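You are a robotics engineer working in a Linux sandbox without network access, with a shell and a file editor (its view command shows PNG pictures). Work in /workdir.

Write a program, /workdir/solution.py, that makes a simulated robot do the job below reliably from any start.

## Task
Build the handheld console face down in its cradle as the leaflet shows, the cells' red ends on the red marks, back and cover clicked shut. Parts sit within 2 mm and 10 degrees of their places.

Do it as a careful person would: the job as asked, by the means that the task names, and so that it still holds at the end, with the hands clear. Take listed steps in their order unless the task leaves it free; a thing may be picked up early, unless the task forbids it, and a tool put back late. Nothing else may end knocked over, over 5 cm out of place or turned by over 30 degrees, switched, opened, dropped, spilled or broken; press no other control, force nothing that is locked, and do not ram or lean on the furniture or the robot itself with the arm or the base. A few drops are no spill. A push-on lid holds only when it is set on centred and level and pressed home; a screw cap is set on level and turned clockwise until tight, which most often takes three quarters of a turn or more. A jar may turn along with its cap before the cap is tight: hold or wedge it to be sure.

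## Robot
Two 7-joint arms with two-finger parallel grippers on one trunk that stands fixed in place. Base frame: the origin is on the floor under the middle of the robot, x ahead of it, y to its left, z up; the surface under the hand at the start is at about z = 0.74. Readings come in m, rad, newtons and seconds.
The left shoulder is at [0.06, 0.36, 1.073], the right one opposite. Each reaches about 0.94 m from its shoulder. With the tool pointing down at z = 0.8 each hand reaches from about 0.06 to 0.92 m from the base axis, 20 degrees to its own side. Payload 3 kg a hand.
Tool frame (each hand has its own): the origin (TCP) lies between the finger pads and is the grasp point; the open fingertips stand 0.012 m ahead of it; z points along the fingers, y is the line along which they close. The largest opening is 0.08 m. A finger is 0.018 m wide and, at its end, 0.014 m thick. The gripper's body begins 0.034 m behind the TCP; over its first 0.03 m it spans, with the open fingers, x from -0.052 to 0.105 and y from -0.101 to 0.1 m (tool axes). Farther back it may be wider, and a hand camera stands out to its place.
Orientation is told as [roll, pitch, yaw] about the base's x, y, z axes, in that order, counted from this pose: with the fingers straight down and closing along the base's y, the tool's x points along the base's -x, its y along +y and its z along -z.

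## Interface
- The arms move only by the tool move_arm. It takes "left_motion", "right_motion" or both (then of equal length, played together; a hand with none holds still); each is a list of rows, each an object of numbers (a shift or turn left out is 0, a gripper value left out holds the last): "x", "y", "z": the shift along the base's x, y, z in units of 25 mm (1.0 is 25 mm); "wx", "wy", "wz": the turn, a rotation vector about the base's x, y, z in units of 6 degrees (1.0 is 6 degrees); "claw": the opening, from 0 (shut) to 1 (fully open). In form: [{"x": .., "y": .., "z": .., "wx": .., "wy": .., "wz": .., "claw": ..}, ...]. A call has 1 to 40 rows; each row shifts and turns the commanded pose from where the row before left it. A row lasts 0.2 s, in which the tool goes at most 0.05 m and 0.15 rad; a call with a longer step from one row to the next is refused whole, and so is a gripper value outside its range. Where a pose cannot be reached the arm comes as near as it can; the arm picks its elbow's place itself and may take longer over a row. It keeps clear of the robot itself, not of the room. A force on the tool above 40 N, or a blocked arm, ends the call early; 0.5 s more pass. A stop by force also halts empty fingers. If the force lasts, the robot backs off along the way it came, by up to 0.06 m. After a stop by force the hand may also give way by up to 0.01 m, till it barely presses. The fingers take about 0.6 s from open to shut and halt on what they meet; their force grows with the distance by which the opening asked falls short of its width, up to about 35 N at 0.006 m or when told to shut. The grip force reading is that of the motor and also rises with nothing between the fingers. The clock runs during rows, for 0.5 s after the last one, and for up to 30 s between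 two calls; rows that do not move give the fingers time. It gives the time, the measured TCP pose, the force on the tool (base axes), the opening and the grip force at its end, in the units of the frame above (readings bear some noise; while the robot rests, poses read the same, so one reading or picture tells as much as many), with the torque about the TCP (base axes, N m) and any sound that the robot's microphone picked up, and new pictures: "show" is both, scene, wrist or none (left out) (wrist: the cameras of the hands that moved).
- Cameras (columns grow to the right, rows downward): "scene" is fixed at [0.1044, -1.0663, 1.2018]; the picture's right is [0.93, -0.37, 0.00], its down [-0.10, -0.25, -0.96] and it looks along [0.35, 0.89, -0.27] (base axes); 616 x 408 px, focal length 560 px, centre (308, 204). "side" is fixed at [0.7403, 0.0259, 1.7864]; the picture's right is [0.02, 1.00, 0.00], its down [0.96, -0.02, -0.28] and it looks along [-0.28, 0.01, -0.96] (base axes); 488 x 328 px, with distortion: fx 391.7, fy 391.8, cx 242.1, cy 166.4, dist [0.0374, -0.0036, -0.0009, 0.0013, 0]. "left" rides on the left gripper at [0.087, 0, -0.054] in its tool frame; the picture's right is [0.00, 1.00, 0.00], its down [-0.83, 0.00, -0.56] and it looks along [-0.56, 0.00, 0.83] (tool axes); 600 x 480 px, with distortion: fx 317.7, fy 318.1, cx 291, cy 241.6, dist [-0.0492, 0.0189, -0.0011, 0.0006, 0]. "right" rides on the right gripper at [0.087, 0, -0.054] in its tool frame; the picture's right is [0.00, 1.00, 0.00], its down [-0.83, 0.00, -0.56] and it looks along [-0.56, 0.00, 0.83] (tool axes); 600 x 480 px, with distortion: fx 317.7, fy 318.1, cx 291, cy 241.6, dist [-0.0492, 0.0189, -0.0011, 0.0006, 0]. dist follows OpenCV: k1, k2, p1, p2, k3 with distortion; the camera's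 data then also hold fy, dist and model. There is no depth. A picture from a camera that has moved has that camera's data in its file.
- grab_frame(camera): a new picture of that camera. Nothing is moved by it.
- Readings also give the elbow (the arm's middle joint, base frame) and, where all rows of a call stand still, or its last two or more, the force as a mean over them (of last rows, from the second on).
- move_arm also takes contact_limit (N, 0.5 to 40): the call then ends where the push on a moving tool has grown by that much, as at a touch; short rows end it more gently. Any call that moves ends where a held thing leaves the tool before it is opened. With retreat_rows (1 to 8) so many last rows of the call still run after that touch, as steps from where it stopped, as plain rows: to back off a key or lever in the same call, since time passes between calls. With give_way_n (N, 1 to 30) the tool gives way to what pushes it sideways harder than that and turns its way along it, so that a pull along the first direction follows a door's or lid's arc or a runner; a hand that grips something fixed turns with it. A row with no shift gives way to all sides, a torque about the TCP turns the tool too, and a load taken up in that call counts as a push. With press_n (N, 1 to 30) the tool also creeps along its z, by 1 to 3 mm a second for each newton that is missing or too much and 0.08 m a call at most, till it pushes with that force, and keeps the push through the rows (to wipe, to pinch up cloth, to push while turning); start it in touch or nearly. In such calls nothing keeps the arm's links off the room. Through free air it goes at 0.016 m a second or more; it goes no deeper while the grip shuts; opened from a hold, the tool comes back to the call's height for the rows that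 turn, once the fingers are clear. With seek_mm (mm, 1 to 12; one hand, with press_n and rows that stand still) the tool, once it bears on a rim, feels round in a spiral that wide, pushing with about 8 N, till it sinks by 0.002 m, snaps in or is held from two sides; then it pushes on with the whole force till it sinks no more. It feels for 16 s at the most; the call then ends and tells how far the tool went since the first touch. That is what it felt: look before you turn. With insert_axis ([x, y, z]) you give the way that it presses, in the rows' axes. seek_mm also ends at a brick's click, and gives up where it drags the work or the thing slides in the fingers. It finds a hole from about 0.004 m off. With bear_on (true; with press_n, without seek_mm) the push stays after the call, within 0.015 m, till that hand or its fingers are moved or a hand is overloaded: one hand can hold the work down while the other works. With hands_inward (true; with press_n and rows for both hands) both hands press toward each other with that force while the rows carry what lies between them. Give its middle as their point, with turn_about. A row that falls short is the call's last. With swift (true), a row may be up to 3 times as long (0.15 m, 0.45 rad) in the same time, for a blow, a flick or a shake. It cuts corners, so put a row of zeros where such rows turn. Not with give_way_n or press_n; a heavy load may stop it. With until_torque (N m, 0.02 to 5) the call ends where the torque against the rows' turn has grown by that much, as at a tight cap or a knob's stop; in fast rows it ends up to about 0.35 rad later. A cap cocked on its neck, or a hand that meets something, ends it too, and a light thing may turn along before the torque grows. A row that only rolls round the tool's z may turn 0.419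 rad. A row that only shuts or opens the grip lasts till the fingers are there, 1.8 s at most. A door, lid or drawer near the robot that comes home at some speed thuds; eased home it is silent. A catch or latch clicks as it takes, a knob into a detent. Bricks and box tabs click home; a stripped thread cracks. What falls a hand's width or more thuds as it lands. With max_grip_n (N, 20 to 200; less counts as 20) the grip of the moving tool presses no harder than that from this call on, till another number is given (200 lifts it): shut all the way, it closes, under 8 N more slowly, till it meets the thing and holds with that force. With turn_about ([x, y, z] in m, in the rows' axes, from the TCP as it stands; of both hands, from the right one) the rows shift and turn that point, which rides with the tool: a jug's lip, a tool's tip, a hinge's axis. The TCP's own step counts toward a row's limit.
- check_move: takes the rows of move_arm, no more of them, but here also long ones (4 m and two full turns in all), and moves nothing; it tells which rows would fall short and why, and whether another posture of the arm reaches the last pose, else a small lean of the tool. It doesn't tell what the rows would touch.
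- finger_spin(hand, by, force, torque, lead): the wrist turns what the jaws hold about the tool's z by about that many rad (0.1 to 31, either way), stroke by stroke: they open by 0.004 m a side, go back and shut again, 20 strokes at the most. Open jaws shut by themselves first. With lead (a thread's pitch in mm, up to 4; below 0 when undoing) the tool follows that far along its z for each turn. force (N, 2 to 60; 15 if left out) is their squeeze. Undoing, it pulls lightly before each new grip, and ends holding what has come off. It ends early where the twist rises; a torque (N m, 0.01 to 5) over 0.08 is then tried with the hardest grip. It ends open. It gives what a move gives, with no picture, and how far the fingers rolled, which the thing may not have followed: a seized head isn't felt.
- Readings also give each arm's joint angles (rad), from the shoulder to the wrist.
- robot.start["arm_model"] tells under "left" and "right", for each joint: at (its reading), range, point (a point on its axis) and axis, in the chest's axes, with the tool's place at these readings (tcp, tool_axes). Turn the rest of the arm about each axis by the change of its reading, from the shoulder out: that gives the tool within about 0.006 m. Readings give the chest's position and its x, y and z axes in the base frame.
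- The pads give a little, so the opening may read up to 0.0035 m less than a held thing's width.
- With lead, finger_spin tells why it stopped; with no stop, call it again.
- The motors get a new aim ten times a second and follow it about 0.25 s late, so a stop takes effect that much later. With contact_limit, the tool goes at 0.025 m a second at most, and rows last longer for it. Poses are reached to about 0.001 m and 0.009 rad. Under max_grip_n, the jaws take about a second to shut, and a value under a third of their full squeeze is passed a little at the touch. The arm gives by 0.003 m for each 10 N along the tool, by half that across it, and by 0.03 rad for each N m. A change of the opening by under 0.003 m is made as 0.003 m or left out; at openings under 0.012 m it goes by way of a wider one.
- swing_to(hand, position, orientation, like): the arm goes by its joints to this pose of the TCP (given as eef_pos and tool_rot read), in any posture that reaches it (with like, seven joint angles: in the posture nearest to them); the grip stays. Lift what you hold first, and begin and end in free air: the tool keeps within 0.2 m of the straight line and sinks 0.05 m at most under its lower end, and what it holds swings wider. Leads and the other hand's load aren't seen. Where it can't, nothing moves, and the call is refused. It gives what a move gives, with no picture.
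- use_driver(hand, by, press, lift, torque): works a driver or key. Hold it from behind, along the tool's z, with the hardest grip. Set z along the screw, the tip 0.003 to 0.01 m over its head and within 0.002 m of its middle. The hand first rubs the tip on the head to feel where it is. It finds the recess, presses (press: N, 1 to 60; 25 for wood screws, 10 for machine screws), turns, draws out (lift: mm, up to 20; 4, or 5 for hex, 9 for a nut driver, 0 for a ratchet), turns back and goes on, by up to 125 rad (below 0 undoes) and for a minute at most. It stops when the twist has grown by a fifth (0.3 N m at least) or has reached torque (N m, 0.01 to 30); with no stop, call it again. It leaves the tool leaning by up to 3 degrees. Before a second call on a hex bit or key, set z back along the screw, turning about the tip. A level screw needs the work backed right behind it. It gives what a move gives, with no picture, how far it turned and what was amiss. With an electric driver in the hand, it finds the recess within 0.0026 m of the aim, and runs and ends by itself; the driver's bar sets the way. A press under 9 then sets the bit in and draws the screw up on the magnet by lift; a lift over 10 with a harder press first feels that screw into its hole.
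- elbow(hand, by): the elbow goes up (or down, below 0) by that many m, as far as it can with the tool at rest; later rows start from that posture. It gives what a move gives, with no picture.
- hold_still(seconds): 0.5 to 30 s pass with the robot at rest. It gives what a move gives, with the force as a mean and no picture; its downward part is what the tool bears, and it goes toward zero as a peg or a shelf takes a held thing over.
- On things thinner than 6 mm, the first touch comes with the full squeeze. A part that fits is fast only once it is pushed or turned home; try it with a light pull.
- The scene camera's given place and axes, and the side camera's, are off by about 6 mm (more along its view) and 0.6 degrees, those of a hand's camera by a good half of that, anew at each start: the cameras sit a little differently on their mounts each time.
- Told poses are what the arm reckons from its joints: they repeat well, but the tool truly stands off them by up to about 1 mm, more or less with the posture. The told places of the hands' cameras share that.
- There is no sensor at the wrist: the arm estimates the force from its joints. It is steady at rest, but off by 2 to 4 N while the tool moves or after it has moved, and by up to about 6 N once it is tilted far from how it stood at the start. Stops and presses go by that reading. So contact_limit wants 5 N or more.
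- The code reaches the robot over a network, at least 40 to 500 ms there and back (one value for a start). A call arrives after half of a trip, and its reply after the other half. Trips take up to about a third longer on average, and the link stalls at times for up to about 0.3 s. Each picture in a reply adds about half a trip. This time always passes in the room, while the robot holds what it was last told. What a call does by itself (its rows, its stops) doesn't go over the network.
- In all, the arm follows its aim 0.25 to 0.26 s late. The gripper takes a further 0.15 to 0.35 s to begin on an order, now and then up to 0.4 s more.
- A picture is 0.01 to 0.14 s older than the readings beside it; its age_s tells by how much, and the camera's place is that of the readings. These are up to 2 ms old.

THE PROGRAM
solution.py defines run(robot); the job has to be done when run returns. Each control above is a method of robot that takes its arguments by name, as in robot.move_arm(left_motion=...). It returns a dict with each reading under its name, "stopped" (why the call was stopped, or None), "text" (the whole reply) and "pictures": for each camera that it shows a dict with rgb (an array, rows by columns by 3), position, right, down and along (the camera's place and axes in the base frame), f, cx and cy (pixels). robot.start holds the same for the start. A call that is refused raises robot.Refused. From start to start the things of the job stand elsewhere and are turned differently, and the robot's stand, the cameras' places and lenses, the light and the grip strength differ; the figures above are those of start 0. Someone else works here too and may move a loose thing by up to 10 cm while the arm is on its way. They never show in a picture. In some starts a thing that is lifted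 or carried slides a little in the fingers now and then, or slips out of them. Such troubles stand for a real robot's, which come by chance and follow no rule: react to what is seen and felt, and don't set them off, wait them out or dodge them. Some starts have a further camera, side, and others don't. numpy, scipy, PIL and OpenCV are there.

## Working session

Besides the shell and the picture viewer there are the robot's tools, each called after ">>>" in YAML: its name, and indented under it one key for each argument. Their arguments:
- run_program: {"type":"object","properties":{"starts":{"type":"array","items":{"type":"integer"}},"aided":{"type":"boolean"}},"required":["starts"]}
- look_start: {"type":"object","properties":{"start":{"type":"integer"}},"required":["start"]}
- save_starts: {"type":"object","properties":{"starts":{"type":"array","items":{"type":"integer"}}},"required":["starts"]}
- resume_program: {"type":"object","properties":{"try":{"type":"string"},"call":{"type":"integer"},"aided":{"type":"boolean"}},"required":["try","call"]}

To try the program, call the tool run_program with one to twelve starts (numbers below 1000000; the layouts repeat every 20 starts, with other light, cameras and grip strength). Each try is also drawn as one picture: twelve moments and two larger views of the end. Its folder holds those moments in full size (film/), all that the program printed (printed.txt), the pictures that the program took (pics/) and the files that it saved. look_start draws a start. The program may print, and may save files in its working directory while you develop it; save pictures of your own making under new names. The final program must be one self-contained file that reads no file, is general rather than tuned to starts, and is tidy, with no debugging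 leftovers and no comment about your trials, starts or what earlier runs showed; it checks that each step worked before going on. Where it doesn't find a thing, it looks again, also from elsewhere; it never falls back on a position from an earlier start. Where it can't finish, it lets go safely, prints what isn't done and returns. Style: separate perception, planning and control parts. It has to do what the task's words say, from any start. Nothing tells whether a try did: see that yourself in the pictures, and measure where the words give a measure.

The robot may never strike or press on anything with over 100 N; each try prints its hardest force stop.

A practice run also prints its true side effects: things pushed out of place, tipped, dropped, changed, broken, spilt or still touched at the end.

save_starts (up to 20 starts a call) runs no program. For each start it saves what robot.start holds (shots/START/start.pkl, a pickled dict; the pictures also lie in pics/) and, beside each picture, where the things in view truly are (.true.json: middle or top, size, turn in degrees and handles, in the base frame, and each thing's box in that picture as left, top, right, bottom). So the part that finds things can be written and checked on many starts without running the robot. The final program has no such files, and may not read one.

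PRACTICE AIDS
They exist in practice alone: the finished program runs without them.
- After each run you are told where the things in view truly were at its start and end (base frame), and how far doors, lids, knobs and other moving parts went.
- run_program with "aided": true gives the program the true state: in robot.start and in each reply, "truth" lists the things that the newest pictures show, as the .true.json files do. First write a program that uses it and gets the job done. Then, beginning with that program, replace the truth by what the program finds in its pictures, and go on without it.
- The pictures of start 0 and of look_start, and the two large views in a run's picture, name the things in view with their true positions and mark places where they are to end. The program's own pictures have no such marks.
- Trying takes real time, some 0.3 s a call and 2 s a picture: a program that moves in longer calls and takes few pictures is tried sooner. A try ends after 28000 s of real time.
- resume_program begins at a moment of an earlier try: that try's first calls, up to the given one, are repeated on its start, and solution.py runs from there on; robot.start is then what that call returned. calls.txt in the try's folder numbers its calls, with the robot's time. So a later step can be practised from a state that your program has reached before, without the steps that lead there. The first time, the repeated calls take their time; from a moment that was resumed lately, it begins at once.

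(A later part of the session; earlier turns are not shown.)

```bash
cd /workdir; cat src/e_find.py
```

```text
from d_vision import *

# ======================================================================
# Perception: finding the shell and the loose parts.
# ======================================================================


def yellowness(view):
    return (view.smooth[..., 0] - view.smooth[..., 2]) / (view.smooth.sum(2) + 20)


def spot_shell(view, height, yaws=range(-30, 31, 2)):
    """The likeness and rough pose of what looks most like the front shell: a lone yellow frame round a window."""
    cell, low = 2.0, np.array([250.0, -400, height + 6])
    places = low + cell * np.stack(np.mgrid[0:350, 0:400, 0:1], -1)[:, :, 0]
    plan = np.float32(sample(yellowness(view), view.project(places)) > 0.13)
    offsets = cell * np.stack(np.mgrid[-55:56, -55:56, 0:1], -1)[:, :, 0]
    found = []
    for yaw in yaws:
        x, y, _ = np.moveaxis(carry(turn(EZ, -yaw), offsets), -1, 0)
        outside, window = np.maximum(abs(x) - 40, abs(y) - 80), (abs(x - 8) < 20) & (abs(y) < 29)
        zones = (((outside < 0) & ~window, 1), (window, -0.5), ((outside > 0) & (outside < 20), -1))
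        scores = cv2.filter2D(plan, -1, np.float32(sum(sign * zone / zone.sum() for zone, sign in zones)))
        best = np.unravel_index(scores.argmax(), scores.shape)
        found.append((scores[best], level(*places[best][:2], height, yaw)))
    return max(found, key=lambda f: f[0])


def mat_colour(view, shell):
    """The colour of the board's mat round the shell, as this camera sees it."""
    pixels = view.project(carry(shell, [(x, y, BOARD) for x in (-80, -65, 65, 80) for y in range(-100, 101, 5)]))
    return np.median(sample(view.smooth, pixels[view.shows(pixels)][None])[0], 0)


def find_leaflet(views, cradle):
    """The room of the leaflet: the stretch behind the board through which the pictures show least of the table."""
    ys = np.arange(-LEAFLET_HALF - LEAFLET_PLAY, LEAFLET_HALF + LEAFLET_PLAY + 1)
    face = carry(cradle @ LEAFLET_FOOT, [[(9, y, z) for y in ys] for z in range(20, 140, 10)])
    see_through = np.zeros(face.shape[:2], bool)
    for view in views:
        pixels = view.project(face)
        see_through |= view.shows(pixels) & (sample(view.labels, pixels, cv2.INTER_NEAREST) == COLOURS.index('table'))
    gaps = np.convolve(see_through.mean(0), np.ones(2 * LEAFLET_HALF + 1), 'valid')
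    middles = ys[LEAFLET_HALF:-LEAFLET_HALF][gaps < gaps.min() + 2]
    return leaflet_room(middles.min(), middles.max())


def line_up(view, shell, rough):
    """Moves the view's camera so that its picture of the shell falls on the shell's supposed pose."""
    seen = shell
    if rough:
        plain = copy(view)
        plain.smooth = np.repeat(50 + 200 * yellowness(view)[..., None], 3, 2)
        seen = spot_shell(view, shell[2, 3], [yaw_of(shell)])[1]
        seen = fit([plain], SHELL_OUTLINE, seen, stiffness((5, 5, 5, 0.2, 0.2, 2)), (12, 10, 8, 6, 4))[0]
    starts = [scan([view], FRONT_SHELL, shifted(seen, depth * unit(view.eye - seen[:3, 3])), view.pose[:3, :2].T, 3, 0.6)
              for depth in (-4, 0, 4)]
    fits = [fit([view], FRONT_SHELL, pose, stiffness((2, 2, 2, 0.3, 0.3, 1)), (3, 3, 2, 2)) for pose, _ in starts]
    view.pose = shell @ inverse(max(fits, key=lambda f: f[1])[0]) @ view.pose


def shell_and_mount(views, shell, mount):
    """The shell's pose and the camera's mount from pictures all round the shell, and the worst picture's support."""
    for attempt in range(4):
        for view in views:
            line_up(view, shell, rough=attempt == 0)
        shell, mount = calibrate(views, FRONT_SHELL, shell, mount, (2, 4, 3, 2, 2, 2))
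        worst = min(supports([view], FRONT_SHELL, [shell])[0] for view in views)
        if attempt and worst > 0.4:
            break
    return shell, mount, worst


def brush_of(view, shell, width):
    """A round brush that is so many mm wide at the height of the shell."""
    pixels = max(3, int(width * view.focal[0] / (view.eye[2] - shell[2, 3]) / 2) * 2 + 1)
    return cv2.getStructuringElement(cv2.MORPH_ELLIPSE, (pixels, pixels))


def thick(view, shell, mask, narrowest):
    """The mask without long stretches that are narrower than so many mm."""
    mask = cv2.morphologyEx(np.uint8(mask), cv2.MORPH_CLOSE, cv2.getStructuringElement(cv2.MORPH_CROSS, (3, 3)))
    brush = brush_of(view, shell, narrowest)
    return mask & cv2.dilate(cv2.morphologyEx(mask, cv2.MORPH_OPEN, brush), brush)


def outlines_in(mask):
    return [outline[:, 0] for outline in cv2.findContours(mask, cv2.RETR_EXTERNAL, cv2.CHAIN_APPROX_SIMPLE)[0]]


Spot = namedtuple('Spot', 'doubt middle outline cut')


class Bench:
    """What is known of the bench: where the cradle stands, how the front shell lies in the play that this leaves it,
    the parts seated in the shell, and boxes round the leaflet and the loose things."""

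    def __init__(self, cradle):
        self.cradle, self.shell, self.seated, self.boxes = cradle, cradle, [], []
        self.leaflet = leaflet_room(-LEAFLET_PLAY, LEAFLET_PLAY)

    def placed(self, solids):
        return [solid.moved(self.cradle) for solid in solids]

    def solids_of(self, parts):
        return [solid for part in parts for solid in part.shape.placed(self.shell @ part.seat)]

    def console(self):
        return FRONT_SHELL.placed(self.shell) + self.solids_of(self.seated)

    def fixed(self):
        return self.placed(FIXTURES + [self.leaflet]) + self.console()

    def blockers(self, place, radius):
        """The fixed things that may hide some of a part with this radius at this place."""
        return [solid for solid in self.placed([PROJECT_BOARD] + CRADLE) + self.console() if solid.distance(place) < radius + 25]

    def uppermost(self):
        """The shape of the shell that shows from above, its pose on the front shell, and the parts that lie on it."""
        for count, part in enumerate(self.seated, 1):
            if part.name == 'back shell':
                return part.shape, part.seat, self.seated[count:]
        return FRONT_SHELL, np.eye(4), self.seated

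    def follow_shell(self, views, blockers):
        """Takes the shell's pose from these pictures; tells whether they show it in its cradle."""
        shape, seat, parts = self.uppermost()
        blockers, run = self.solids_of(parts) + blockers, np.arange(-1.5, 1.6, 0.5)
        poses = [self.cradle @ level(x, y, 0, yaw) @ seat for yaw, x, y in product(np.arange(-2.7, 2.8, 0.3), run, run)]
        pose, support = fit(views, shape, poses[supports(views, shape, poses, blockers).argmax()],
                            stiffness((1, 1, 0.7, 0.1, 0.1, 0.4)), (3, 3, 2, 2, 2, 2), blockers)
        if support > 0.22:
            self.shell = pose @ inverse(seat)
        log('   shell', tw(self.cradle, pose @ inverse(seat)), '%.2f' % support)  #dev
        return support > 0.22

    def ground(self, point):
        """The height of the table or the board under a point, or roughly that of the console."""
        x, y, _ = carry(inverse(self.cradle), point)
        on_board = PROJECT_BOARD.distance(np.array([x, y, BOARD])) < 1
        console = max([6] + [carry(part.seat, part.middle)[2] for part in self.seated])
        return self.cradle[2, 3] + (console if self.on_console(point) else BOARD if on_board else TABLE)

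    def rested(self, part, pose):
        """The pose set down on the table or the board, if it is very nearly there."""
        points = carry(pose, part.skin)
        lowest = points[points[:, 2].argmin()]
        gap = lowest[2] - self.ground(carry(pose, part.middle))
        flat = flattened(part, pose)[1] < 1
        return shifted(pose, -gap * EZ) if flat and abs(gap) < 3.5 and not self.on_console(lowest) else pose

    def on_console(self, point):
        return (abs(carry(inverse(self.cradle), point)[:2]) < (40, 80)).all()

    def off_console(self, point):
        return box(40, 80, (TABLE, 60)).moved(self.cradle).distance(point)

    def off_board(self, point):
        return PROJECT_BOARD.distance(carry(inverse(self.cradle), point))

    def hidden(self, view, screens):
        """The pixels that show the fingers, the leaflet, what is beyond the table, or one of the screens."""
        return view.covered(view.fingers + self.placed([self.leaflet, BEYOND_TABLE]) + screens, 1.5, self.cradle[2, 3] + TABLE)

    def console_screens(self):
        large = [solid for solid in self.solids_of(self.seated) if solid.half.max() > 17]
        return [box(40, 80, (BOARD, 14)).moved(self.shell)] + self.placed(CRADLE) + large

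    def backdrop(self, view, part):
        """The pixels of the shells, and those in which the cradle or the console has the part's colours."""
        def covered(solids, margin):
            grow = cv2.dilate if margin > 0 else cv2.erode
            mask = view.covered(solids, 0, self.cradle[2, 3] + TABLE)
            return grow(np.uint8(mask), brush_of(view, self.shell, 2 * abs(margin))) > 0

        shape, seat, parts = self.uppermost()
        plastic = FRONT_SHELL.placed(self.shell) + shape.placed(self.shell @ seat)
        dark = [solid.moved(self.shell @ seat) for solid in shape.solids if solid.role != 'body']
        like = [other for other in parts if other.colours.keys() & part.colours]
        if 'yellow' in part.colours:
            shells, alike = np.False_, covered(plastic, 2.5) & ~covered(self.solids_of(parts), -3)
        else:
            unlike = dark * ('grey' not in part.colours) + self.solids_of(other for other in parts if other not in like)
            on_dark = covered(dark * ('grey' in part.colours), 1.5)
            stands_out = on_dark & view.coloured(part.colours.keys() - {'grey', 'black'})
            shells = covered(plastic, -2) & ~covered(unlike, 2) & ~stands_out
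            alike = covered(self.solids_of(like), 1.5) | on_dark & ~stands_out
        return shells, alike | covered(self.placed(CRADLE), 2) & ~shells

    def strange_edges(self, view):
        """The pixels on clear edges that the cradle and the console do not account for."""
        shape, seat, parts = self.uppermost()
        solids = [s.moved(self.shell @ seat) for s in shape.solids] + self.solids_of(parts) + self.placed(CRADLE)
        points = np.concatenate([s.skin(1) if s.is_round else s.edges(1)[0] for s in solids] + [LETTERING.moved(self.shell).skin(1)])
        pixels = view.project(points[~np.any([s.hides(points, view.eye, -0.8) for s in shape.placed(self.shell @ seat)], 0)])
        known = np.zeros(view.labels.shape, np.uint8)
        known[tuple(np.rint(pixels[view.shows(pixels)]).astype(int).T[::-1])] = 1
        return (np.linalg.norm(view.ridges, axis=2) > 0.5) & ~np.bool_(cv2.dilate(known, brush_of(view, self.shell, 4)))

    def patches(self, view, part, near_console):
        """Outlines round the pixels that show the part if anything does, and the pixels in which it would not show.

        On the shells it is whatever is not yellow; before things of its own colour, only its edges tell of it.
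        """
        blind = self.hidden(view, [] if near_console else self.console_screens())
        blind[[0, -1]] = blind[:, [0, -1]] = True
        shells, alike = self.backdrop(view, part) if near_console else (False, blind)
        coloured = np.where(shells, ~view.coloured(['yellow', 'tan', 'orange']), view.coloured(part.colours)) & ~blind
        telling = view.coloured([name for name, least in part.colours.items() if least and name != 'black']) & coloured
        mask = thick(view, self.cradle, coloured & ~alike, 4.5) | thick(view, self.cradle, telling & ~alike, 0)
        if not near_console:
            return outlines_in(mask), blind
        edges = np.uint8(self.strange_edges(view) & alike) & cv2.erode(np.uint8(coloured), np.ones((5, 5)))
        for outline in outlines_in(edges):
            if np.ptp(outline, axis=0).max() >= len(brush_of(view, self.shell, 5)):
                cv2.polylines(mask, [outline], True, 1)
        joined = coloured & (alike | shells) & np.bool_(cv2.dilate(mask, brush_of(view, self.shell, part.shape.radius)))
        groups = cv2.connectedComponents(mask | np.uint8(joined))[1] * mask
        return [cv2.convexHull(cv2.findNonZero(np.uint8(groups == k)))[:, 0] for k in np.unique(groups)[1:]], blind | alike

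    def footprint(self, view, outline, height):
        """The level pose and the sides of the rectangle round an outline, for a thing seen at this height."""
        z = self.ground(view.on_level(outline.mean(0), self.cradle[2, 3])[0]) + height
        (x, y), sides, yaw = cv2.minAreaRect(np.float32(view.on_level(outline, z)[:, :2]))
        return level(x, y, z, yaw), np.array(sides) + 0.01

    def spots(self, view, part, near_console=False):
        """The patches of the picture that could be the part, the least doubtful first."""
        outlines, blind = self.patches(view, part, near_console)
        near_blind = cv2.dilate(np.uint8(blind), np.ones((9, 9))) > 0
        ground = COLOURS if near_console else ['mat', 'table', 'tan', 'black']
        spots = []
        for outline in outlines:
            pose, sides = self.footprint(view, outline, 0.7 * part.size[2])
            ratios, cut = np.log(np.sort(sides) / np.sort(part.size)[1:]), near_blind[outline[:, 1], outline[:, 0]]
            if ratios.sum() > -1.8:
                patch = cv2.fillPoly(np.zeros(blind.shape, np.uint8), [outline], 1)
                inside, ring = view.labels[patch > 0], view.labels[cv2.dilate(patch, np.ones((9, 9))) > patch]
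                doubt = (abs(ratios) * np.where(ratios < 0, (0.6, 1.0), (0.5, 1.5))).sum() + 0.3 * cut.any()
                doubt += sum(0.5 * max(0, 1 - share(inside, [name]) / least) for name, least in part.colours.items() if least)
                doubt += ('white' not in part.colours) * share(inside, ['white']) + 0.8 * max(0, 0.7 - share(ring, ground))
                spots.append(Spot(doubt + self.off_board(pose[:3, 3]) / 300, pose[:3, 3], outline, cut))
        return sorted(spots, key=lambda spot: spot.doubt)

    def spot_at(self, view, part, place, near_console):
        """The spot that shows the part at about this place, or None."""
        def miss(spot):
            return np.linalg.norm(view.on_level(view.project(spot.middle), place[2]) - place)

        return min((spot for spot in self.spots(view, part, near_console) if miss(spot) < 12 + part.shape.radius / 2),
                   key=miss, default=None)

    def note(self, view, screens=()):
        """Renews the boxes round the compact things that a picture from above shows; the screens get none."""
        def plainly_shown(solid):
            corners = solid.skin(1000)
            return view.shows(view.project(corners)).all() and not any(f.hides(corners, view.eye).any() for f in view.fingers)

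        self.boxes = [solid for solid in self.boxes if not plainly_shown(solid)
                      and all(solid.distance(screen.pose[:3, 3]) > 0 for screen in screens)]
        mask = ~(view.coloured(['mat', 'table']) | self.hidden(view, self.console_screens() + list(screens)))
        for outline in outlines_in(thick(view, self.cradle, mask, 7.5)):
            pose, sides = self.footprint(view, outline, 6)
            compact = cv2.contourArea(outline) > 0.45 * np.prod(cv2.minAreaRect(outline)[1])
            on_table = carry(inverse(self.cradle), pose[:3, 3])[0] > -230 and self.off_board(pose[:3, 3]) < 150
            if compact and on_table and sides.max() < 260:
                self.boxes.append(box(*sides / 2, (-6, np.clip(0.6 * sides.min(), 12, 28) - 6)).moved(pose))


Planes = namedtuple('Planes', 'normals offsets cut')


def tangent_planes(view, spot):
    """Planes through the camera that touch a spot from all sides. Where it is cut, the part may reach beyond them."""
    rays = view.rays(spot.outline) @ view.pose[:3, :3]
    angles = np.arange(24) * np.pi / 12
    across = np.c_[np.cos(angles), np.sin(angles)]
    reaches = across @ (rays[:, :2] / rays[:, 2:]).T + 0.3 / view.focal[0]
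    normals = unit(np.c_[across, -reaches.max(1)]) @ view.pose[:3, :3].T
    return normals, normals @ view.eye, spot.cut[reaches.argmax(1)]


def misses_of(planes, reaches):
    """How far a part that reaches so far along their normals falls short of the planes, and how much that counts."""
    misses = planes.offsets - reaches
    return misses, np.where(planes.cut & (misses < 0), 0.2, 1.0)


def misfit_of(part, misses, weights):
    return (weights * np.log(1 + (misses / (0.04 * part.shape.radius + 0.4)) ** 2)).mean(-1)


def poses_within(part, planes, middle):
    """Unlike poses in which the part touches the planes from inside, the best first."""
    hull, radius, normals = part.shape.hull - part.middle, part.shape.radius, planes.normals
    axes = np.concatenate([turns(24)[:, :3, :3], Rotation.random(250, random_state=0).as_matrix()])
    middles = np.tile(middle, (len(axes), 1))
    for scale in (0.4, 0.3, 0.2, 0.15, 0.1, 0.07, 0.05, 0.04, 0.04, 0.04):
        arms = hull[(normals @ axes @ hull.T).argmax(2)] @ axes.transpose(0, 2, 1)
        misses, weights = misses_of(planes, ((arms + middles[:, None]) * normals).sum(2))
        rows = np.concatenate([0 * arms + normals, np.cross(arms, normals) / radius], 2)
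        weighed = rows.transpose(0, 2, 1) * (weights / (1 + (misses / (scale * radius + 0.4)) ** 2))[:, None]
        change = np.linalg.solve(weighed @ rows + 0.1 * np.eye(6), weighed @ misses[..., None])[..., 0]
        middles, axes = middles + change[:, :3], Rotation.from_rotvec(change[:, 3:] / radius).as_matrix() @ axes
    misfits = misfit_of(part, misses, weights)
    found, left = [], np.argsort(misfits)[:np.sum(misfits < misfits.min() + 0.8)]
    while len(left) and len(found) < 16:
        found.append(frame(middles[left[0]], axes[left[0]]) @ frame(-part.middle))
        likeness = np.einsum('nij,wij->nw', axes[left], axes[left[0]] @ part.ways[:, :3, :3]).max(1)
        left = left[likeness < 1 + 2 * np.cos(np.radians(20))]
    return found


def evidence(views, shape, pose, blockers):
    """The length of the shape's edges that the pictures bear out, less a share of all of it, per mm of its radius."""
    total = 0.0
    for view in views:
        points, tangents = view.edges_of(shape, pose, blockers)
        if len(points):
            points, tangents = carry(pose, points), tangents @ pose[:3, :3].T
            lengths = np.linalg.norm(np.cross(tangents, unit(points - view.eye)), axis=1) * shape.step
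            total += lengths @ (view.support(points[None], tangents[None])[0] - 0.25)
    return total / shape.radius / len(views)


def spun(views, part, pose, reach, blockers=()):
    """The pose turned about its z to where the pictures bear it out best."""
    poses = [pose @ turn(EZ, angle) for angle in np.arange(-reach, reach + 0.1, 2.5)]
    return max(poses, key=lambda p: evidence(views, part.shape, p, blockers))


def marks_shown(views, part, pose):
    """The share of the part's coloured marks that show where this pose would have them."""
    shown = []
    for view, (colour, place) in product(views, part.marks):
        pixel = view.project(carry(pose, place))
        if view.shows(pixel):
            shown.append(view.labels[round(pixel[1]), round(pixel[0])] == COLOURS.index(colour))
    return np.mean(shown) if shown else 0.0


def likelihood(views, part, pose):
    """What speaks for a pose beside the edges: a broad part is seldom turned over, and marks tell its ends apart."""
    return part.steadiness * (tilt_of(pose) < 45) + 2 * marks_shown(views, part, pose)


def colours_shown(view, part, pose):
    """The share of the part at this pose that shows in its colours. Within the console, all greys count alike."""
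    pixels = view.project(carry(pose, part.middle + 0.9 * (part.shape.skin - part.middle)))
    labels = view.labels[tuple(np.rint(pixels[view.shows(pixels)]).astype(int).T[::-1])]
    return share(labels, list(part.colours) + ['black', 'white', 'mat'] * ('grey' in part.colours))


def flattened(part, pose):
    """The pose turned so that the part lies flat on the side that is most nearly down, and by what angle."""
    axis = max(np.r_[pose[:3, :3].T, -pose[:3, :3].T], key=lambda a: a[2])
    turned = nudged(pose @ frame(part.middle), np.r_[0, 0, 0, np.cross(axis, EZ) / np.sinc(np.arccos(min(1, axis[2])) / np.pi)])
    return turned @ frame(-part.middle), np.degrees(np.arccos(min(1, axis[2])))


def twins_of(part, pose, leeway):
    """The other lies in which the part fills the same box as at this pose, give or take a share of its sides."""
    lies = [pose]
    for axes in Rotation.create_group('O').as_matrix():
        twin = pose @ frame(part.middle, axes) @ frame(-part.middle)
        if np.allclose(abs(axes) @ part.size, part.size, leeway) and all(part.angle_between(twin, lie) > 45 for lie in lies):
            lies.append(twin)
    return lies[1:]


Sighting = namedtuple('Sighting', 'worth support pose')


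def ranked(sightings):
    return sorted(sightings, key=lambda sighting: -sighting.worth)


def flat_lies(views, part, middle, blockers):
    """The poses near a place, each flat on a long side of the part, that the pictures' edges bear out best."""
    lies = []
    for axes, yaw in product(Rotation.create_group('O').as_matrix(), range(0, 90, 10)):
        lie = level(*middle, yaw) @ frame(axes=axes) @ frame(-part.middle)
        if abs(axes[2]) @ part.size < 1.3 * np.median(part.size) and all(part.angle_between(lie, other) > 8 for other in lies):
            lies.append(lie)
    scans = [scan(views, part.shape, lie, np.eye(3), 6, 1.5, blockers) for lie in lies]
    return [pose for pose, _ in sorted(scans, key=lambda s: -s[1])[:10]]


def locate(views, spots, part, middle, blockers, expected, thorough):
    """The sightings of the part that fit its spots and edges in the views, the best first.

    Some views may lack a spot. A thorough search does not count on the spots if they lead to no good sighting.
    """
    planes = Planes(*map(np.concatenate, zip(*(tangent_planes(view, spot) for view, spot in zip(views, spots) if spot))))
    random = np.random.default_rng(0)

    def tried(pose, lean):
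        pose, support = fit(views, part.shape, pose, stiffness((2, 2, 2, lean, lean, 6)), (5, 4, 3, 2, 2, 2), blockers)
        pose = part.upright(pose)
        misfit = misfit_of(part, *misses_of(planes, (carry(pose, part.shape.hull) @ planes.normals.T).max(0)))
        likely = 0.5 * (lean < 1) + likelihood(views, part, pose)
        return Sighting(evidence(views, part.shape, pose, blockers) - misfit + likely, support, pose)

    def tries(pose):
        flat, angle = flattened(part, part.upright(pose))
        return [tried(pose, 6)] + ([tried(flat, 0.001)] if angle < 15 else [])

    guesses = poses_within(part, planes, middle)
    guesses += [level(*carry(pose, part.middle)[:2], middle[2] - 0.7 * part.size[2], yaw_of(pose)) for pose in guesses[:2]]
    if not all(spots):
        sight = unit(views[0].eye - middle)
        guesses = [scan(views, part.shape, pose, [sight], 12, 0.7, blockers)[0] for pose in guesses] + guesses
    if expected is not None:
        flat = flattened(part, expected)[0]
        guesses.append(shifted(flat, carry(guesses[0], part.middle) - carry(flat, part.middle)))
    found = ranked(sum(map(tries, guesses), []))
    if thorough and found[0].support < 0.42:
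        found = ranked(sum(map(tries, flat_lies(views, part, middle, blockers)), found))
    for count in range(40):
        if count >= 6 and found[0].support > 0.48:
            break
        jolt = random.normal(0, np.r_[1.2, 1.2, 1.2, 3.5 / np.sqrt(part.size @ part.size - part.size ** 2)])
        chosen = found[random.integers(min(len(found), 1 + count % 4 * 2))].pose
        found = ranked(found + tries(chosen @ nudged(frame(part.middle), jolt) @ frame(-part.middle)))
    base = frame(part.shape.solids[0].pose[:3, 3])
    for _ in range(4):
        best = found[0]
        overturned = spun(views, part, best.pose @ base @ turn(EX, 180) @ inverse(base), 45, blockers)
        found = ranked(sum(map(tries, twins_of(part, best.pose, 0.15) + [overturned]), found))
        found = ranked(found + tries(spun(views, part, found[0].pose, 45, blockers)))
        if found[0].worth < best.worth + 0.1:
            break
    return found


def sighting_near(views, part, seat, blockers):
    """The best sighting of the part at or a little over its seat, the wrong way round if that is clearly better."""
    def tried(pose):
        pose, support = fit(views, part.shape, pose, stiffness((1.5, 1.5, 3, 8, 8, 3)), (4, 4, 3, 2, 2, 2), blockers)
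        return Sighting(evidence(views, part.shape, pose, blockers) + likelihood(views, part, pose), support, pose)

    best = ranked([tried(shifted(seat, height * EZ)) for height in (0, 2, 4, 6.5)])[0]
    twins = ranked(tried(part.upright(twin)) for twin in twins_of(part, best.pose, 0.001))
    return twins[0] if twins[0].worth > best.worth + 0.2 else best


def pose_beside(views, part, pose, blockers):
    """The pose within a small level shift of this one that the pictures bear out best, and its support."""
    pose = scan(views, part.shape, pose, [EX, EY], 3, 0.5, blockers)[0]
    return fit(views, part.shape, pose, stiffness((1.5, 1.5, 0.03, 0.03, 0.03, 1)), (4, 3, 2, 2, 2, 2), blockers)


def in_hand(view, part, hold, held, directions, reach, spread):
    """The held part's pose in the hand and its support, sought along these axes of the tool round the supposed pose."""
    shape, axes = part.shape, view.hand[:3, :3]
    if hold.soft:
        shape = shape.squeezed(held[1, :3], view.opening / hold.width)
    pose = scan([view], shape, view.hand @ held, np.array(directions) @ axes.T, reach, 0.4)[0]
    pose, support = fit([view], shape, pose, stiffness(spread, axes), (3, 3, 2, 2, 2, 2))
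    return inverse(view.hand) @ pose, support


def as_gripped(view, part, hold, held):
    """Closing fingers draw a part in a little, but don't move it across their pads."""
    return in_hand(view, part, hold, held, [EZ], 4, (0.1, 0.3, 1, 0.7, 0.7, 0.7))


def as_carried(view, part, hold, held):
    """One picture shows well how a part has moved across the line of sight."""
    across = unit(np.cross(EY, carry(held, part.middle) - LENS[:3, 3]))
    return in_hand(view, part, hold, held, [across], 5, (0.5, 0.5, 0.5, 2, 2, 2))


def shift_of(part, a, b):
    """How far the part's outline moves, on average, from one pose to another."""
    return np.linalg.norm(carry(a, part.shape.hull) - carry(b, part.shape.hull), axis=1).mean()
```

```bash
cd /workdir; cat src/b_models.py; cat tools/x5.py; cat tools/mk.sh
```

```text
from a_geom import *

# ======================================================================
# The kit and its bench. Each part is drawn as it lies in the finished console,
# with its origin in the middle of its underside; x points to the shoulder keys.
# Seats and fixtures are told from the middle of the front shell's underside.
# ======================================================================

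SIDES = (-1, 1)
TABLE, BOARD = -20.0, -6.0
PROJECT_BOARD = box((-185, 125), 360, (TABLE, BOARD))
LEAFLET_FOOT, LEAFLET_HALF, LEAFLET_PLAY = frame((124, 0, TABLE)) @ turn(EY, 30.3), 210, 80
BEYOND_TABLE = box((-3000, -248), 3000, (TABLE, TABLE + 1))
CRADLE = ([box((40.5 * s, 51.3 * s), 14, (BOARD, 8.6)) for s in SIDES]
          + [box(14, (80.8 * s, 91.3 * s), (BOARD, 8.6)) for s in SIDES])
FIXTURES = [box(1500, 1500, (TABLE - 20, TABLE)), PROJECT_BOARD] + CRADLE


def leaflet_room(least, most):
    """The room that the leaflet and its stand may take, if their middle is between two places along y."""
    return box((0, 200), (least - LEAFLET_HALF - 3, most + LEAFLET_HALF + 3), (0, 330)).moved(LEAFLET_FOOT)


def front_shell_solids():
    solids = [box(40, 80, (0, 2.5)), box((-12, 28), 29, (0, 2.5), 'print'),
              box((-40, -37.5), 80, (0, 13.5)), box((37.5, 40), 40.5, (0, 13.5)),
              box((-12, 20), (-70, -38), (0, 6)), box((-10.5, 19.5), (38, 70), (0, 6)), box((-33, -21), 17, (0, 6)),
              box((-7.9, 15.9), (-58.4, -49.6), (-1, 6), 'hole'), box((-0.4, 8.4), (-65.9, -42.1), (-1, 6), 'hole'),
              disc(-2, 46, 5.3, (-1, 6), 'hole'), disc(11, 62, 5.3, (-1, 6), 'hole'),
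              disc(-24.5, 55, 11.5, (0, 6)), disc(-24.5, 55, 9.4, (2.5, 6), 'hole')]
    for s in SIDES:
        solids += [box(40, (77.5 * s, 80 * s), (0, 13.5)), box((37.5, 40), (67.5 * s, 80 * s), (0, 13.5)),
                   box((-29.9, -24.1), (3.1 * s, 12.9 * s), (-1, 6), 'hole'), disc(25.6, 70 * s, 2.55, (0, 13.5)),
                   box((-12, 28), (31.4 * s, 33.3 * s), (0, 6)), box((-16.4, -14.4), (20 * s, 30 * s), (0, 6)),
                   box((30.4, 32.5), (20 * s, 30 * s), (0, 6)), box((31.3, 33.5), (44 * s, 64 * s), (0, 8)),
                   box((34.3, 36.9), (20 * s, 34 * s), (0, 16.8)), box((-36.9, -34.3), (20 * s, 34 * s), (0, 16.8)),
                   box(8, (74.3 * s, 76.9 * s), (0, 16.8))]
    for y in (30, -60):
        solids += [disc(-25, y, 4, (0, 13.5)), disc(-25, y, 2, (0, 20))]
    for x, y in ((-6.5, 64), (15.5, 44), (-8.5, -41.5), (16.5, -66.5)):
        solids += [disc(x, y, 2.7, (0, 8.2)), disc(x, y, 1.5, (0, 12.6))]
    return solids


FRONT_SHELL = Shape(front_shell_solids(), 1.5)
SHELL_OUTLINE = Shape(FRONT_SHELL.solids[:3] + [box(40, (77.5 * s, 80 * s), (0, 13.5)) for s in SIDES], 2)


def back_shell_solids():
    solids = rounded_block(40, 80, 12, 3.2) + [box((25.2, 34.8), 29.8, (0, 12), 'print'), box(1, 22, (0, 18.5))]
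    for s in SIDES:
        solids += [box(18.8, (27.2 * s, 29 * s), (0, 22)), box((-4 * s, -14 * s), (12 * s, 24 * s), (0, 12), 'print')]
        solids += [box((17 * t, 18.8 * t), (10 * s, 29 * s), (0, 22)) for t in SIDES]
    return solids


LETTERING = box((-20, -4), (-70, -42), (26, 26.3))


def pad_solids(holes, domes):
    return ([box(16.5, 17, (0, 2))] + [disc(x, y, 1.9, (-1, 2), 'hole') for x, y in holes]
            + [disc(x, y, 3.3, (0, 4)) for x, y in domes] + [disc(x, y, 1.9, (0, 4), 'print') for x, y in domes])


class Hold:
    """Two opposite faces of a part that the fingers can pinch.

    The faces lie `width` apart round `middle`; `half` is their half length and half height. The angles are those of
    the closing line from the part's y; without any, it runs along the part's z. The fingertips overlap the faces by
    `bites` (least, most); a thin flange that is bitten deeply catches in the pads' grooves. A soft sheet is only
    squeezed a little, and the fingertips may graze what it lies on.
    """

    def __init__(self, width, middle, half, angles, bites, slides=(0,), soft=False):
        self.width, self.half, self.slides = width, np.array(half), slides
        self.soft = soft
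        self.closing, self.graze = (width - 2.5, 1.6) if soft else (0.0, 0.0)
        self.from_above = angles is not None
        self.angles = [angle + flip for angle in (angles if self.from_above else [0]) for flip in (0, 180)]
        self.base = frame(middle) @ turn(EX, 0 if self.from_above else 90)
        self.bite, self.extra = bites[0], bites[1] - bites[0]
        self.spots = [k * self.half * (self.half == max(half)) for k in (0, -0.55, 0.55, -1, 1)[:5 if max(half) > 8 else 1]]


class Part:
    """A part of the kit. `ways` are its turns that look and fit alike; `colours` tells the least share of each.

    One that clicks `lodges` so high over its seat till it is pushed. At its middle, where that is done, it is `crown` high.
    """

    def __init__(self, name, colours, solids, seat, ways, holds, marks=(), lodges=0.0, crown=None):
        self.name, self.colours, self.seat, self.ways, self.holds, self.marks = name, colours, seat, ways, holds, marks
        self.lodges, self.soft = lodges, holds[0].soft
        self.shape = Shape(solids, 0.8 if max(s.half.max() for s in solids) < 20 else 1.5)
        low, high = self.shape.hull.min(0), self.shape.hull.max(0)
        self.size = np.r_[high[:2] - low[:2], high[2]]
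        self.middle, self.crown = self.size[2] / 2 * EZ, crown or self.size[2]
        self.skin = np.r_[self.shape.skin, self.shape.hull[self.shape.hull[:, 2] < low[2] + 0.01] * (1, 1, 0)]
        self.steadiness = 1.0 if self.size[:2].min() > 30 else 0.1

    @cached_property
    def nips(self):
        """Shallow holds on each solid of the part, for where the fingers cannot get at its proper ones."""
        nips = []
        for solid in self.shape.bodies:
            x, y, z = solid.half
            across = [(2 * x, (1, z), range(0, 180, 15))] if solid.is_round else [(2 * y, (x, z), [0]), (2 * x, (y, z), [90])]
            for width, half, angles in across + [(2 * z, np.array([x, y]) * (0.7 if solid.is_round else 1), None)]:
                if width < 72:
                    nips.append(Hold(width, (0, 0, 0), half, angles, (1.4, 4), soft=self.soft and width > 10))
                    nips[-1].base = solid.pose @ nips[-1].base
        return nips

    def angle_between(self, a, b):
        """The least turn from one lie of the part to another."""
        likeness = np.einsum('ij,wij->w', a[:3, :3], b[:3, :3] @ self.ways[:, :3, :3]).max()
        return np.degrees(np.arccos(np.clip((likeness - 1) / 2, -1, 1)))

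    def upright(self, pose):
        """The same lie of the part, told in the way that leans least."""
        return max((pose @ way for way in self.ways), key=lambda p: round(p[2, 2], 6))


def turns(count, axis=EZ, height=0.0):
    return np.array([frame(height * EZ) @ turn(axis, 360 * k / count) @ frame(-height * EZ) for k in range(count)])


ROUND = turns(24)
ALL_ANGLES = np.arange(0, 180, 7.5)


def kit():
    """The parts in the leaflet's order. The small ones are drawn without the chamfer at their foot."""
    key = [disc(0, 0, 6.55, (8.2, 10)), disc(0, 0, 4.4, (0.5, 8.2))]
    cross = [disc(0, 0, 14, (8, 10)), box(11.3, 3.85, (1.2, 8)), box(3.85, 11.3, (1.2, 8))]
    shoulder = [box((-4.5, -1.7), 15.35, (1, 10)), box((-1.7, 4.5), 13, (1, 10)),
                box((-2.2, -1.2), 13, (-5, -1), 'print').moved(turn(EX, 180))]
    strip = [box(4.55, 16.05, (8.7, 10)), box(2.5, (3.45, 12.5), (1, 8.7)), box(2.5, (-12.5, -3.45), (1, 8.7))]
    speaker = [disc(0, 0, 9, (0.5, 3)), disc(0, 0, 6.9, (3, 8))]
    screen = [box(22.1, 31.1, (0.4, 5.5)), box((5.1, 22.1), 11, (0, 5.5), 'print')]
    teal = pad_solids([(-11, 10), (11, -10)], [(6.5, 8), (-6.5, -8)])
    purple = pad_solids([(-12.5, 12.5), (12.5, -12.5)], [(8, 0), (-8, 0), (0, 8), (0, -8)])
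    circuit = [box(31, 72, (0, 1.6)), box((5.4, 18.9), 27.8, (0, 8.6)),
               disc(-25, 30, 2.4, (-1, 1.6), 'hole'), disc(-25, -60, 2.4, (-1, 1.6), 'hole')]
    cover = rounded_block(22, 32, 18, 2.5) + [box(19.5, 29.5, (-5, 0), 'print').moved(turn(EX, 180))]
    cell = [s.moved(frame((0, 0, 7)) @ turn(EX, -90))
            for s in (disc(0, 0, 6.8, (-25, 23.8)), disc(0, 0, 2.5, (23.8, 25)), disc(0, 0, 6.8, (-25, 11), 'print'))]

    dark, yellow, banded = dict(black=0.3, grey=0), dict(yellow=0.3, orange=0), dict(black=0.3, red=0.06, grey=0)
    red_end = [('red', (0, 17, 7))]
    by_flange = [Hold(13, (0, 0, 9), (1, 1), ALL_ANGLES, (2.4, 3.4)), Hold(10, (0, 0, 5), (3.5, 3.5), None, (3, 6)),
                 Hold(8.8, (0, 0, 4.35), (1, 3.85), ALL_ANGLES, (2.6, 5))]
    by_sides = [Hold(9, (0, 0, 5), (13, 5), [90], (3, 6)), Hold(31, (-3, 0, 5), (1.5, 5), [0], (4, 8)),
                Hold(26, (1.4, 0, 5), (3.1, 5), [0], (3, 5)), Hold(10, (0, 0, 5), (4.5, 13), None, (3.5, 7))]
    by_edges = [Hold(33, (0, 0, 1), (17, 1), [90], (2.4, 3.2), (0, -4, 4, -8, 8), soft=True),
                Hold(34, (0, 0, 1), (16.5, 1), [0], (2.4, 3.2), (0, -4, 4, -8, 8), soft=True)]
    by_ends = [Hold(50, (0, 0, 7), (2.5, 2.5), [0], (4, 5.5))]
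    return [
        Part('blue key', dict(blue=0.3), key, level(-2, 46, -2), ROUND, by_flange),
        Part('red key', dict(red=0.3), key, level(11, 62, -2), ROUND, by_flange),
        Part('cross key', dark, cross, level(4, -54, -2), turns(4),
             [Hold(28, (0, 0, 9), (1, 1), ALL_ANGLES, (2.4, 3.4)), Hold(10, (0, 0, 5), (7, 7), None, (6, 10)),
              Hold(22.6, (0, 0, 4.6), (3.85, 3.4), [0, 90], (3, 6))]),
        Part('left shoulder key', dark, shoulder, level(38.5, 54, 2.7), turns(1), by_sides),
        Part('right shoulder key', dark, shoulder, level(38.5, -54, 2.7), turns(1), by_sides),
        Part('start key strip', dict(white=0.3, grey=0), strip, level(-27, 0, -2.5), turns(2),
             [Hold(9, (0, 0, 9.25), (16, 0.75), [90], (2.4, 3.4)),
              Hold(32, (0, 0, 9.25), (4.5, 0.75), [0], (2.4, 3.4), (0, -5, 5)),
              Hold(10, (0, 0, 5), (2.5, 12.5), None, (3, 5)), Hold(25, (0, 0, 4.85), (2.5, 3.85), [0], (3, 6))]),
        Part('loudspeaker', dict(black=0.1, grey=0, white=0), speaker, level(-24.5, 55, 3.3), ROUND,
             [Hold(13.8, (0, 0, 5.5), (1, 2.5), ALL_ANGLES, (2.4, 4.2)),
              Hold(18, (0, 0, 1.5), (1, 1.5), ALL_ANGLES, (2.2, 4)), Hold(8, (0, 0, 4), (5.5, 5.5), None, (4, 8))]),
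        Part('screen', dict(orange=0.04, tan=0, grey=0, white=0), screen, level(8, 0, 3.3), turns(1),
             [Hold(62, (0, 0, 2.75), (22, 2.75), [0], (2.6, 4.5), (0, -4.5, 4.5)),
              Hold(44, (0, 0, 2.75), (31, 2.75), [90], (2.6, 4.5))], [('orange', (13.6, 0, 5.5))]),
        Part('teal pad', dict(teal=0.3), teal, level(4.5, 54, 8.2), turns(2), by_edges),
        Part('purple pad', dict(purple=0.3), purple, level(4, -54, 8.2), turns(2), by_edges),
        Part('circuit board', dict(green=0.3), circuit, level(0, 0, 13.5), turns(1),
             [Hold(13.5, (12.15, 0, 5.1), (27.8, 3.5), [90], (4, 6)),
              Hold(55.6, (12.15, 0, 5.1), (6.75, 3.5), [0], (4, 6))]),
        Part('back shell', yellow, back_shell_solids(), level(0, 0, 14.3), turns(1),
             [Hold(58, (0, 0, 17), (18, 5), [0], (6.5, 8.5))], lodges=1.2, crown=18.7),
        Part('near cell', banded, cell, level(-9, 0, 26.3), turns(72, EY, 7), by_ends, red_end, lodges=5.6),
        Part('far cell', banded, cell, level(9, 0, 26.3, 180), turns(72, EY, 7), by_ends, red_end, lodges=5.6),
        Part('cover', yellow, cover, level(0, 0, 26.1), turns(2),
             [Hold(44, (0, 0, 9), (32, 9), [90], (10, 13)), Hold(64, (0, 0, 9), (22, 9), [0], (10, 13))],
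             lodges=1.2)]
# x5.py RUNGLOB: chains of restagings: seen tilt/true tilt, lean a>b
import glob,re,sys,collections
steps=collections.defaultdict(list)
for d in sorted(glob.glob('/workdir/runs/'+sys.argv[1])):
    try: L=open(d+'/log.txt').read().split('\n')
    except FileNotFoundError: continue
    cur=None; ch={}
    for l in L:
        m=re.match(r'\s*[\d.]+ ([A-Z ]+)$',l)
        if m: cur=m[1]; ch[cur]=[]
        m=re.search(r'seen \w+ .* tilt (\d+) doubt [\d.]+ sup ([\d.]+) worth ([-\d.]+).*?(?:tilt (\d+))?$',l)
        if m and cur and float(m[2])+0.1*float(m[3])>0.3: ch[cur].append('%s/%s'%(m[1],m[4]))
        m=re.search(r'plan (\w+) \w+ w ([\d.]+) .*lean (\d+)>(\d+)',l)
        if m and cur: ch[cur].append('S' if m[1]=='SEAT' else '(w%s %s>%s)'%(m[2],m[3],m[4]))
    for p,c in ch.items():
        n=sum(x[0]=='(' for x in c); steps[p].append(n)
        if any(x[0] not in '(S' and int(x.split('/')[0])>40 for x in c) and n<15: print(d[-12:].replace('start',''),p[:9],' '.join(c))
print({p:max(v) for p,v in steps.items()})
#!/bin/bash
# mk.sh [run_dir k [upto [exp]]]: dev build, whole or resumed at part k
cd /workdir
if [ -n "$1" ]; then
 d=$(ls -d runs/$1* | tail -1); echo "RESUME='/workdir/$d/state$2.pkl'; UPTO=${3:-15}" > exp/cfg.py
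 python3 - <<P
import pickle
t=pickle.load(open('$d/state$2.pkl','rb'))['t']
print('$d',[l.strip() for l in open('$d/calls.txt') if abs(float(l.split()[1])-t)<0.15])
P
else echo "RESUME=None; UPTO=15" > exp/cfg.py; fi
python3 tools/build.py exp/cfg.py exp/j1.py $4
```

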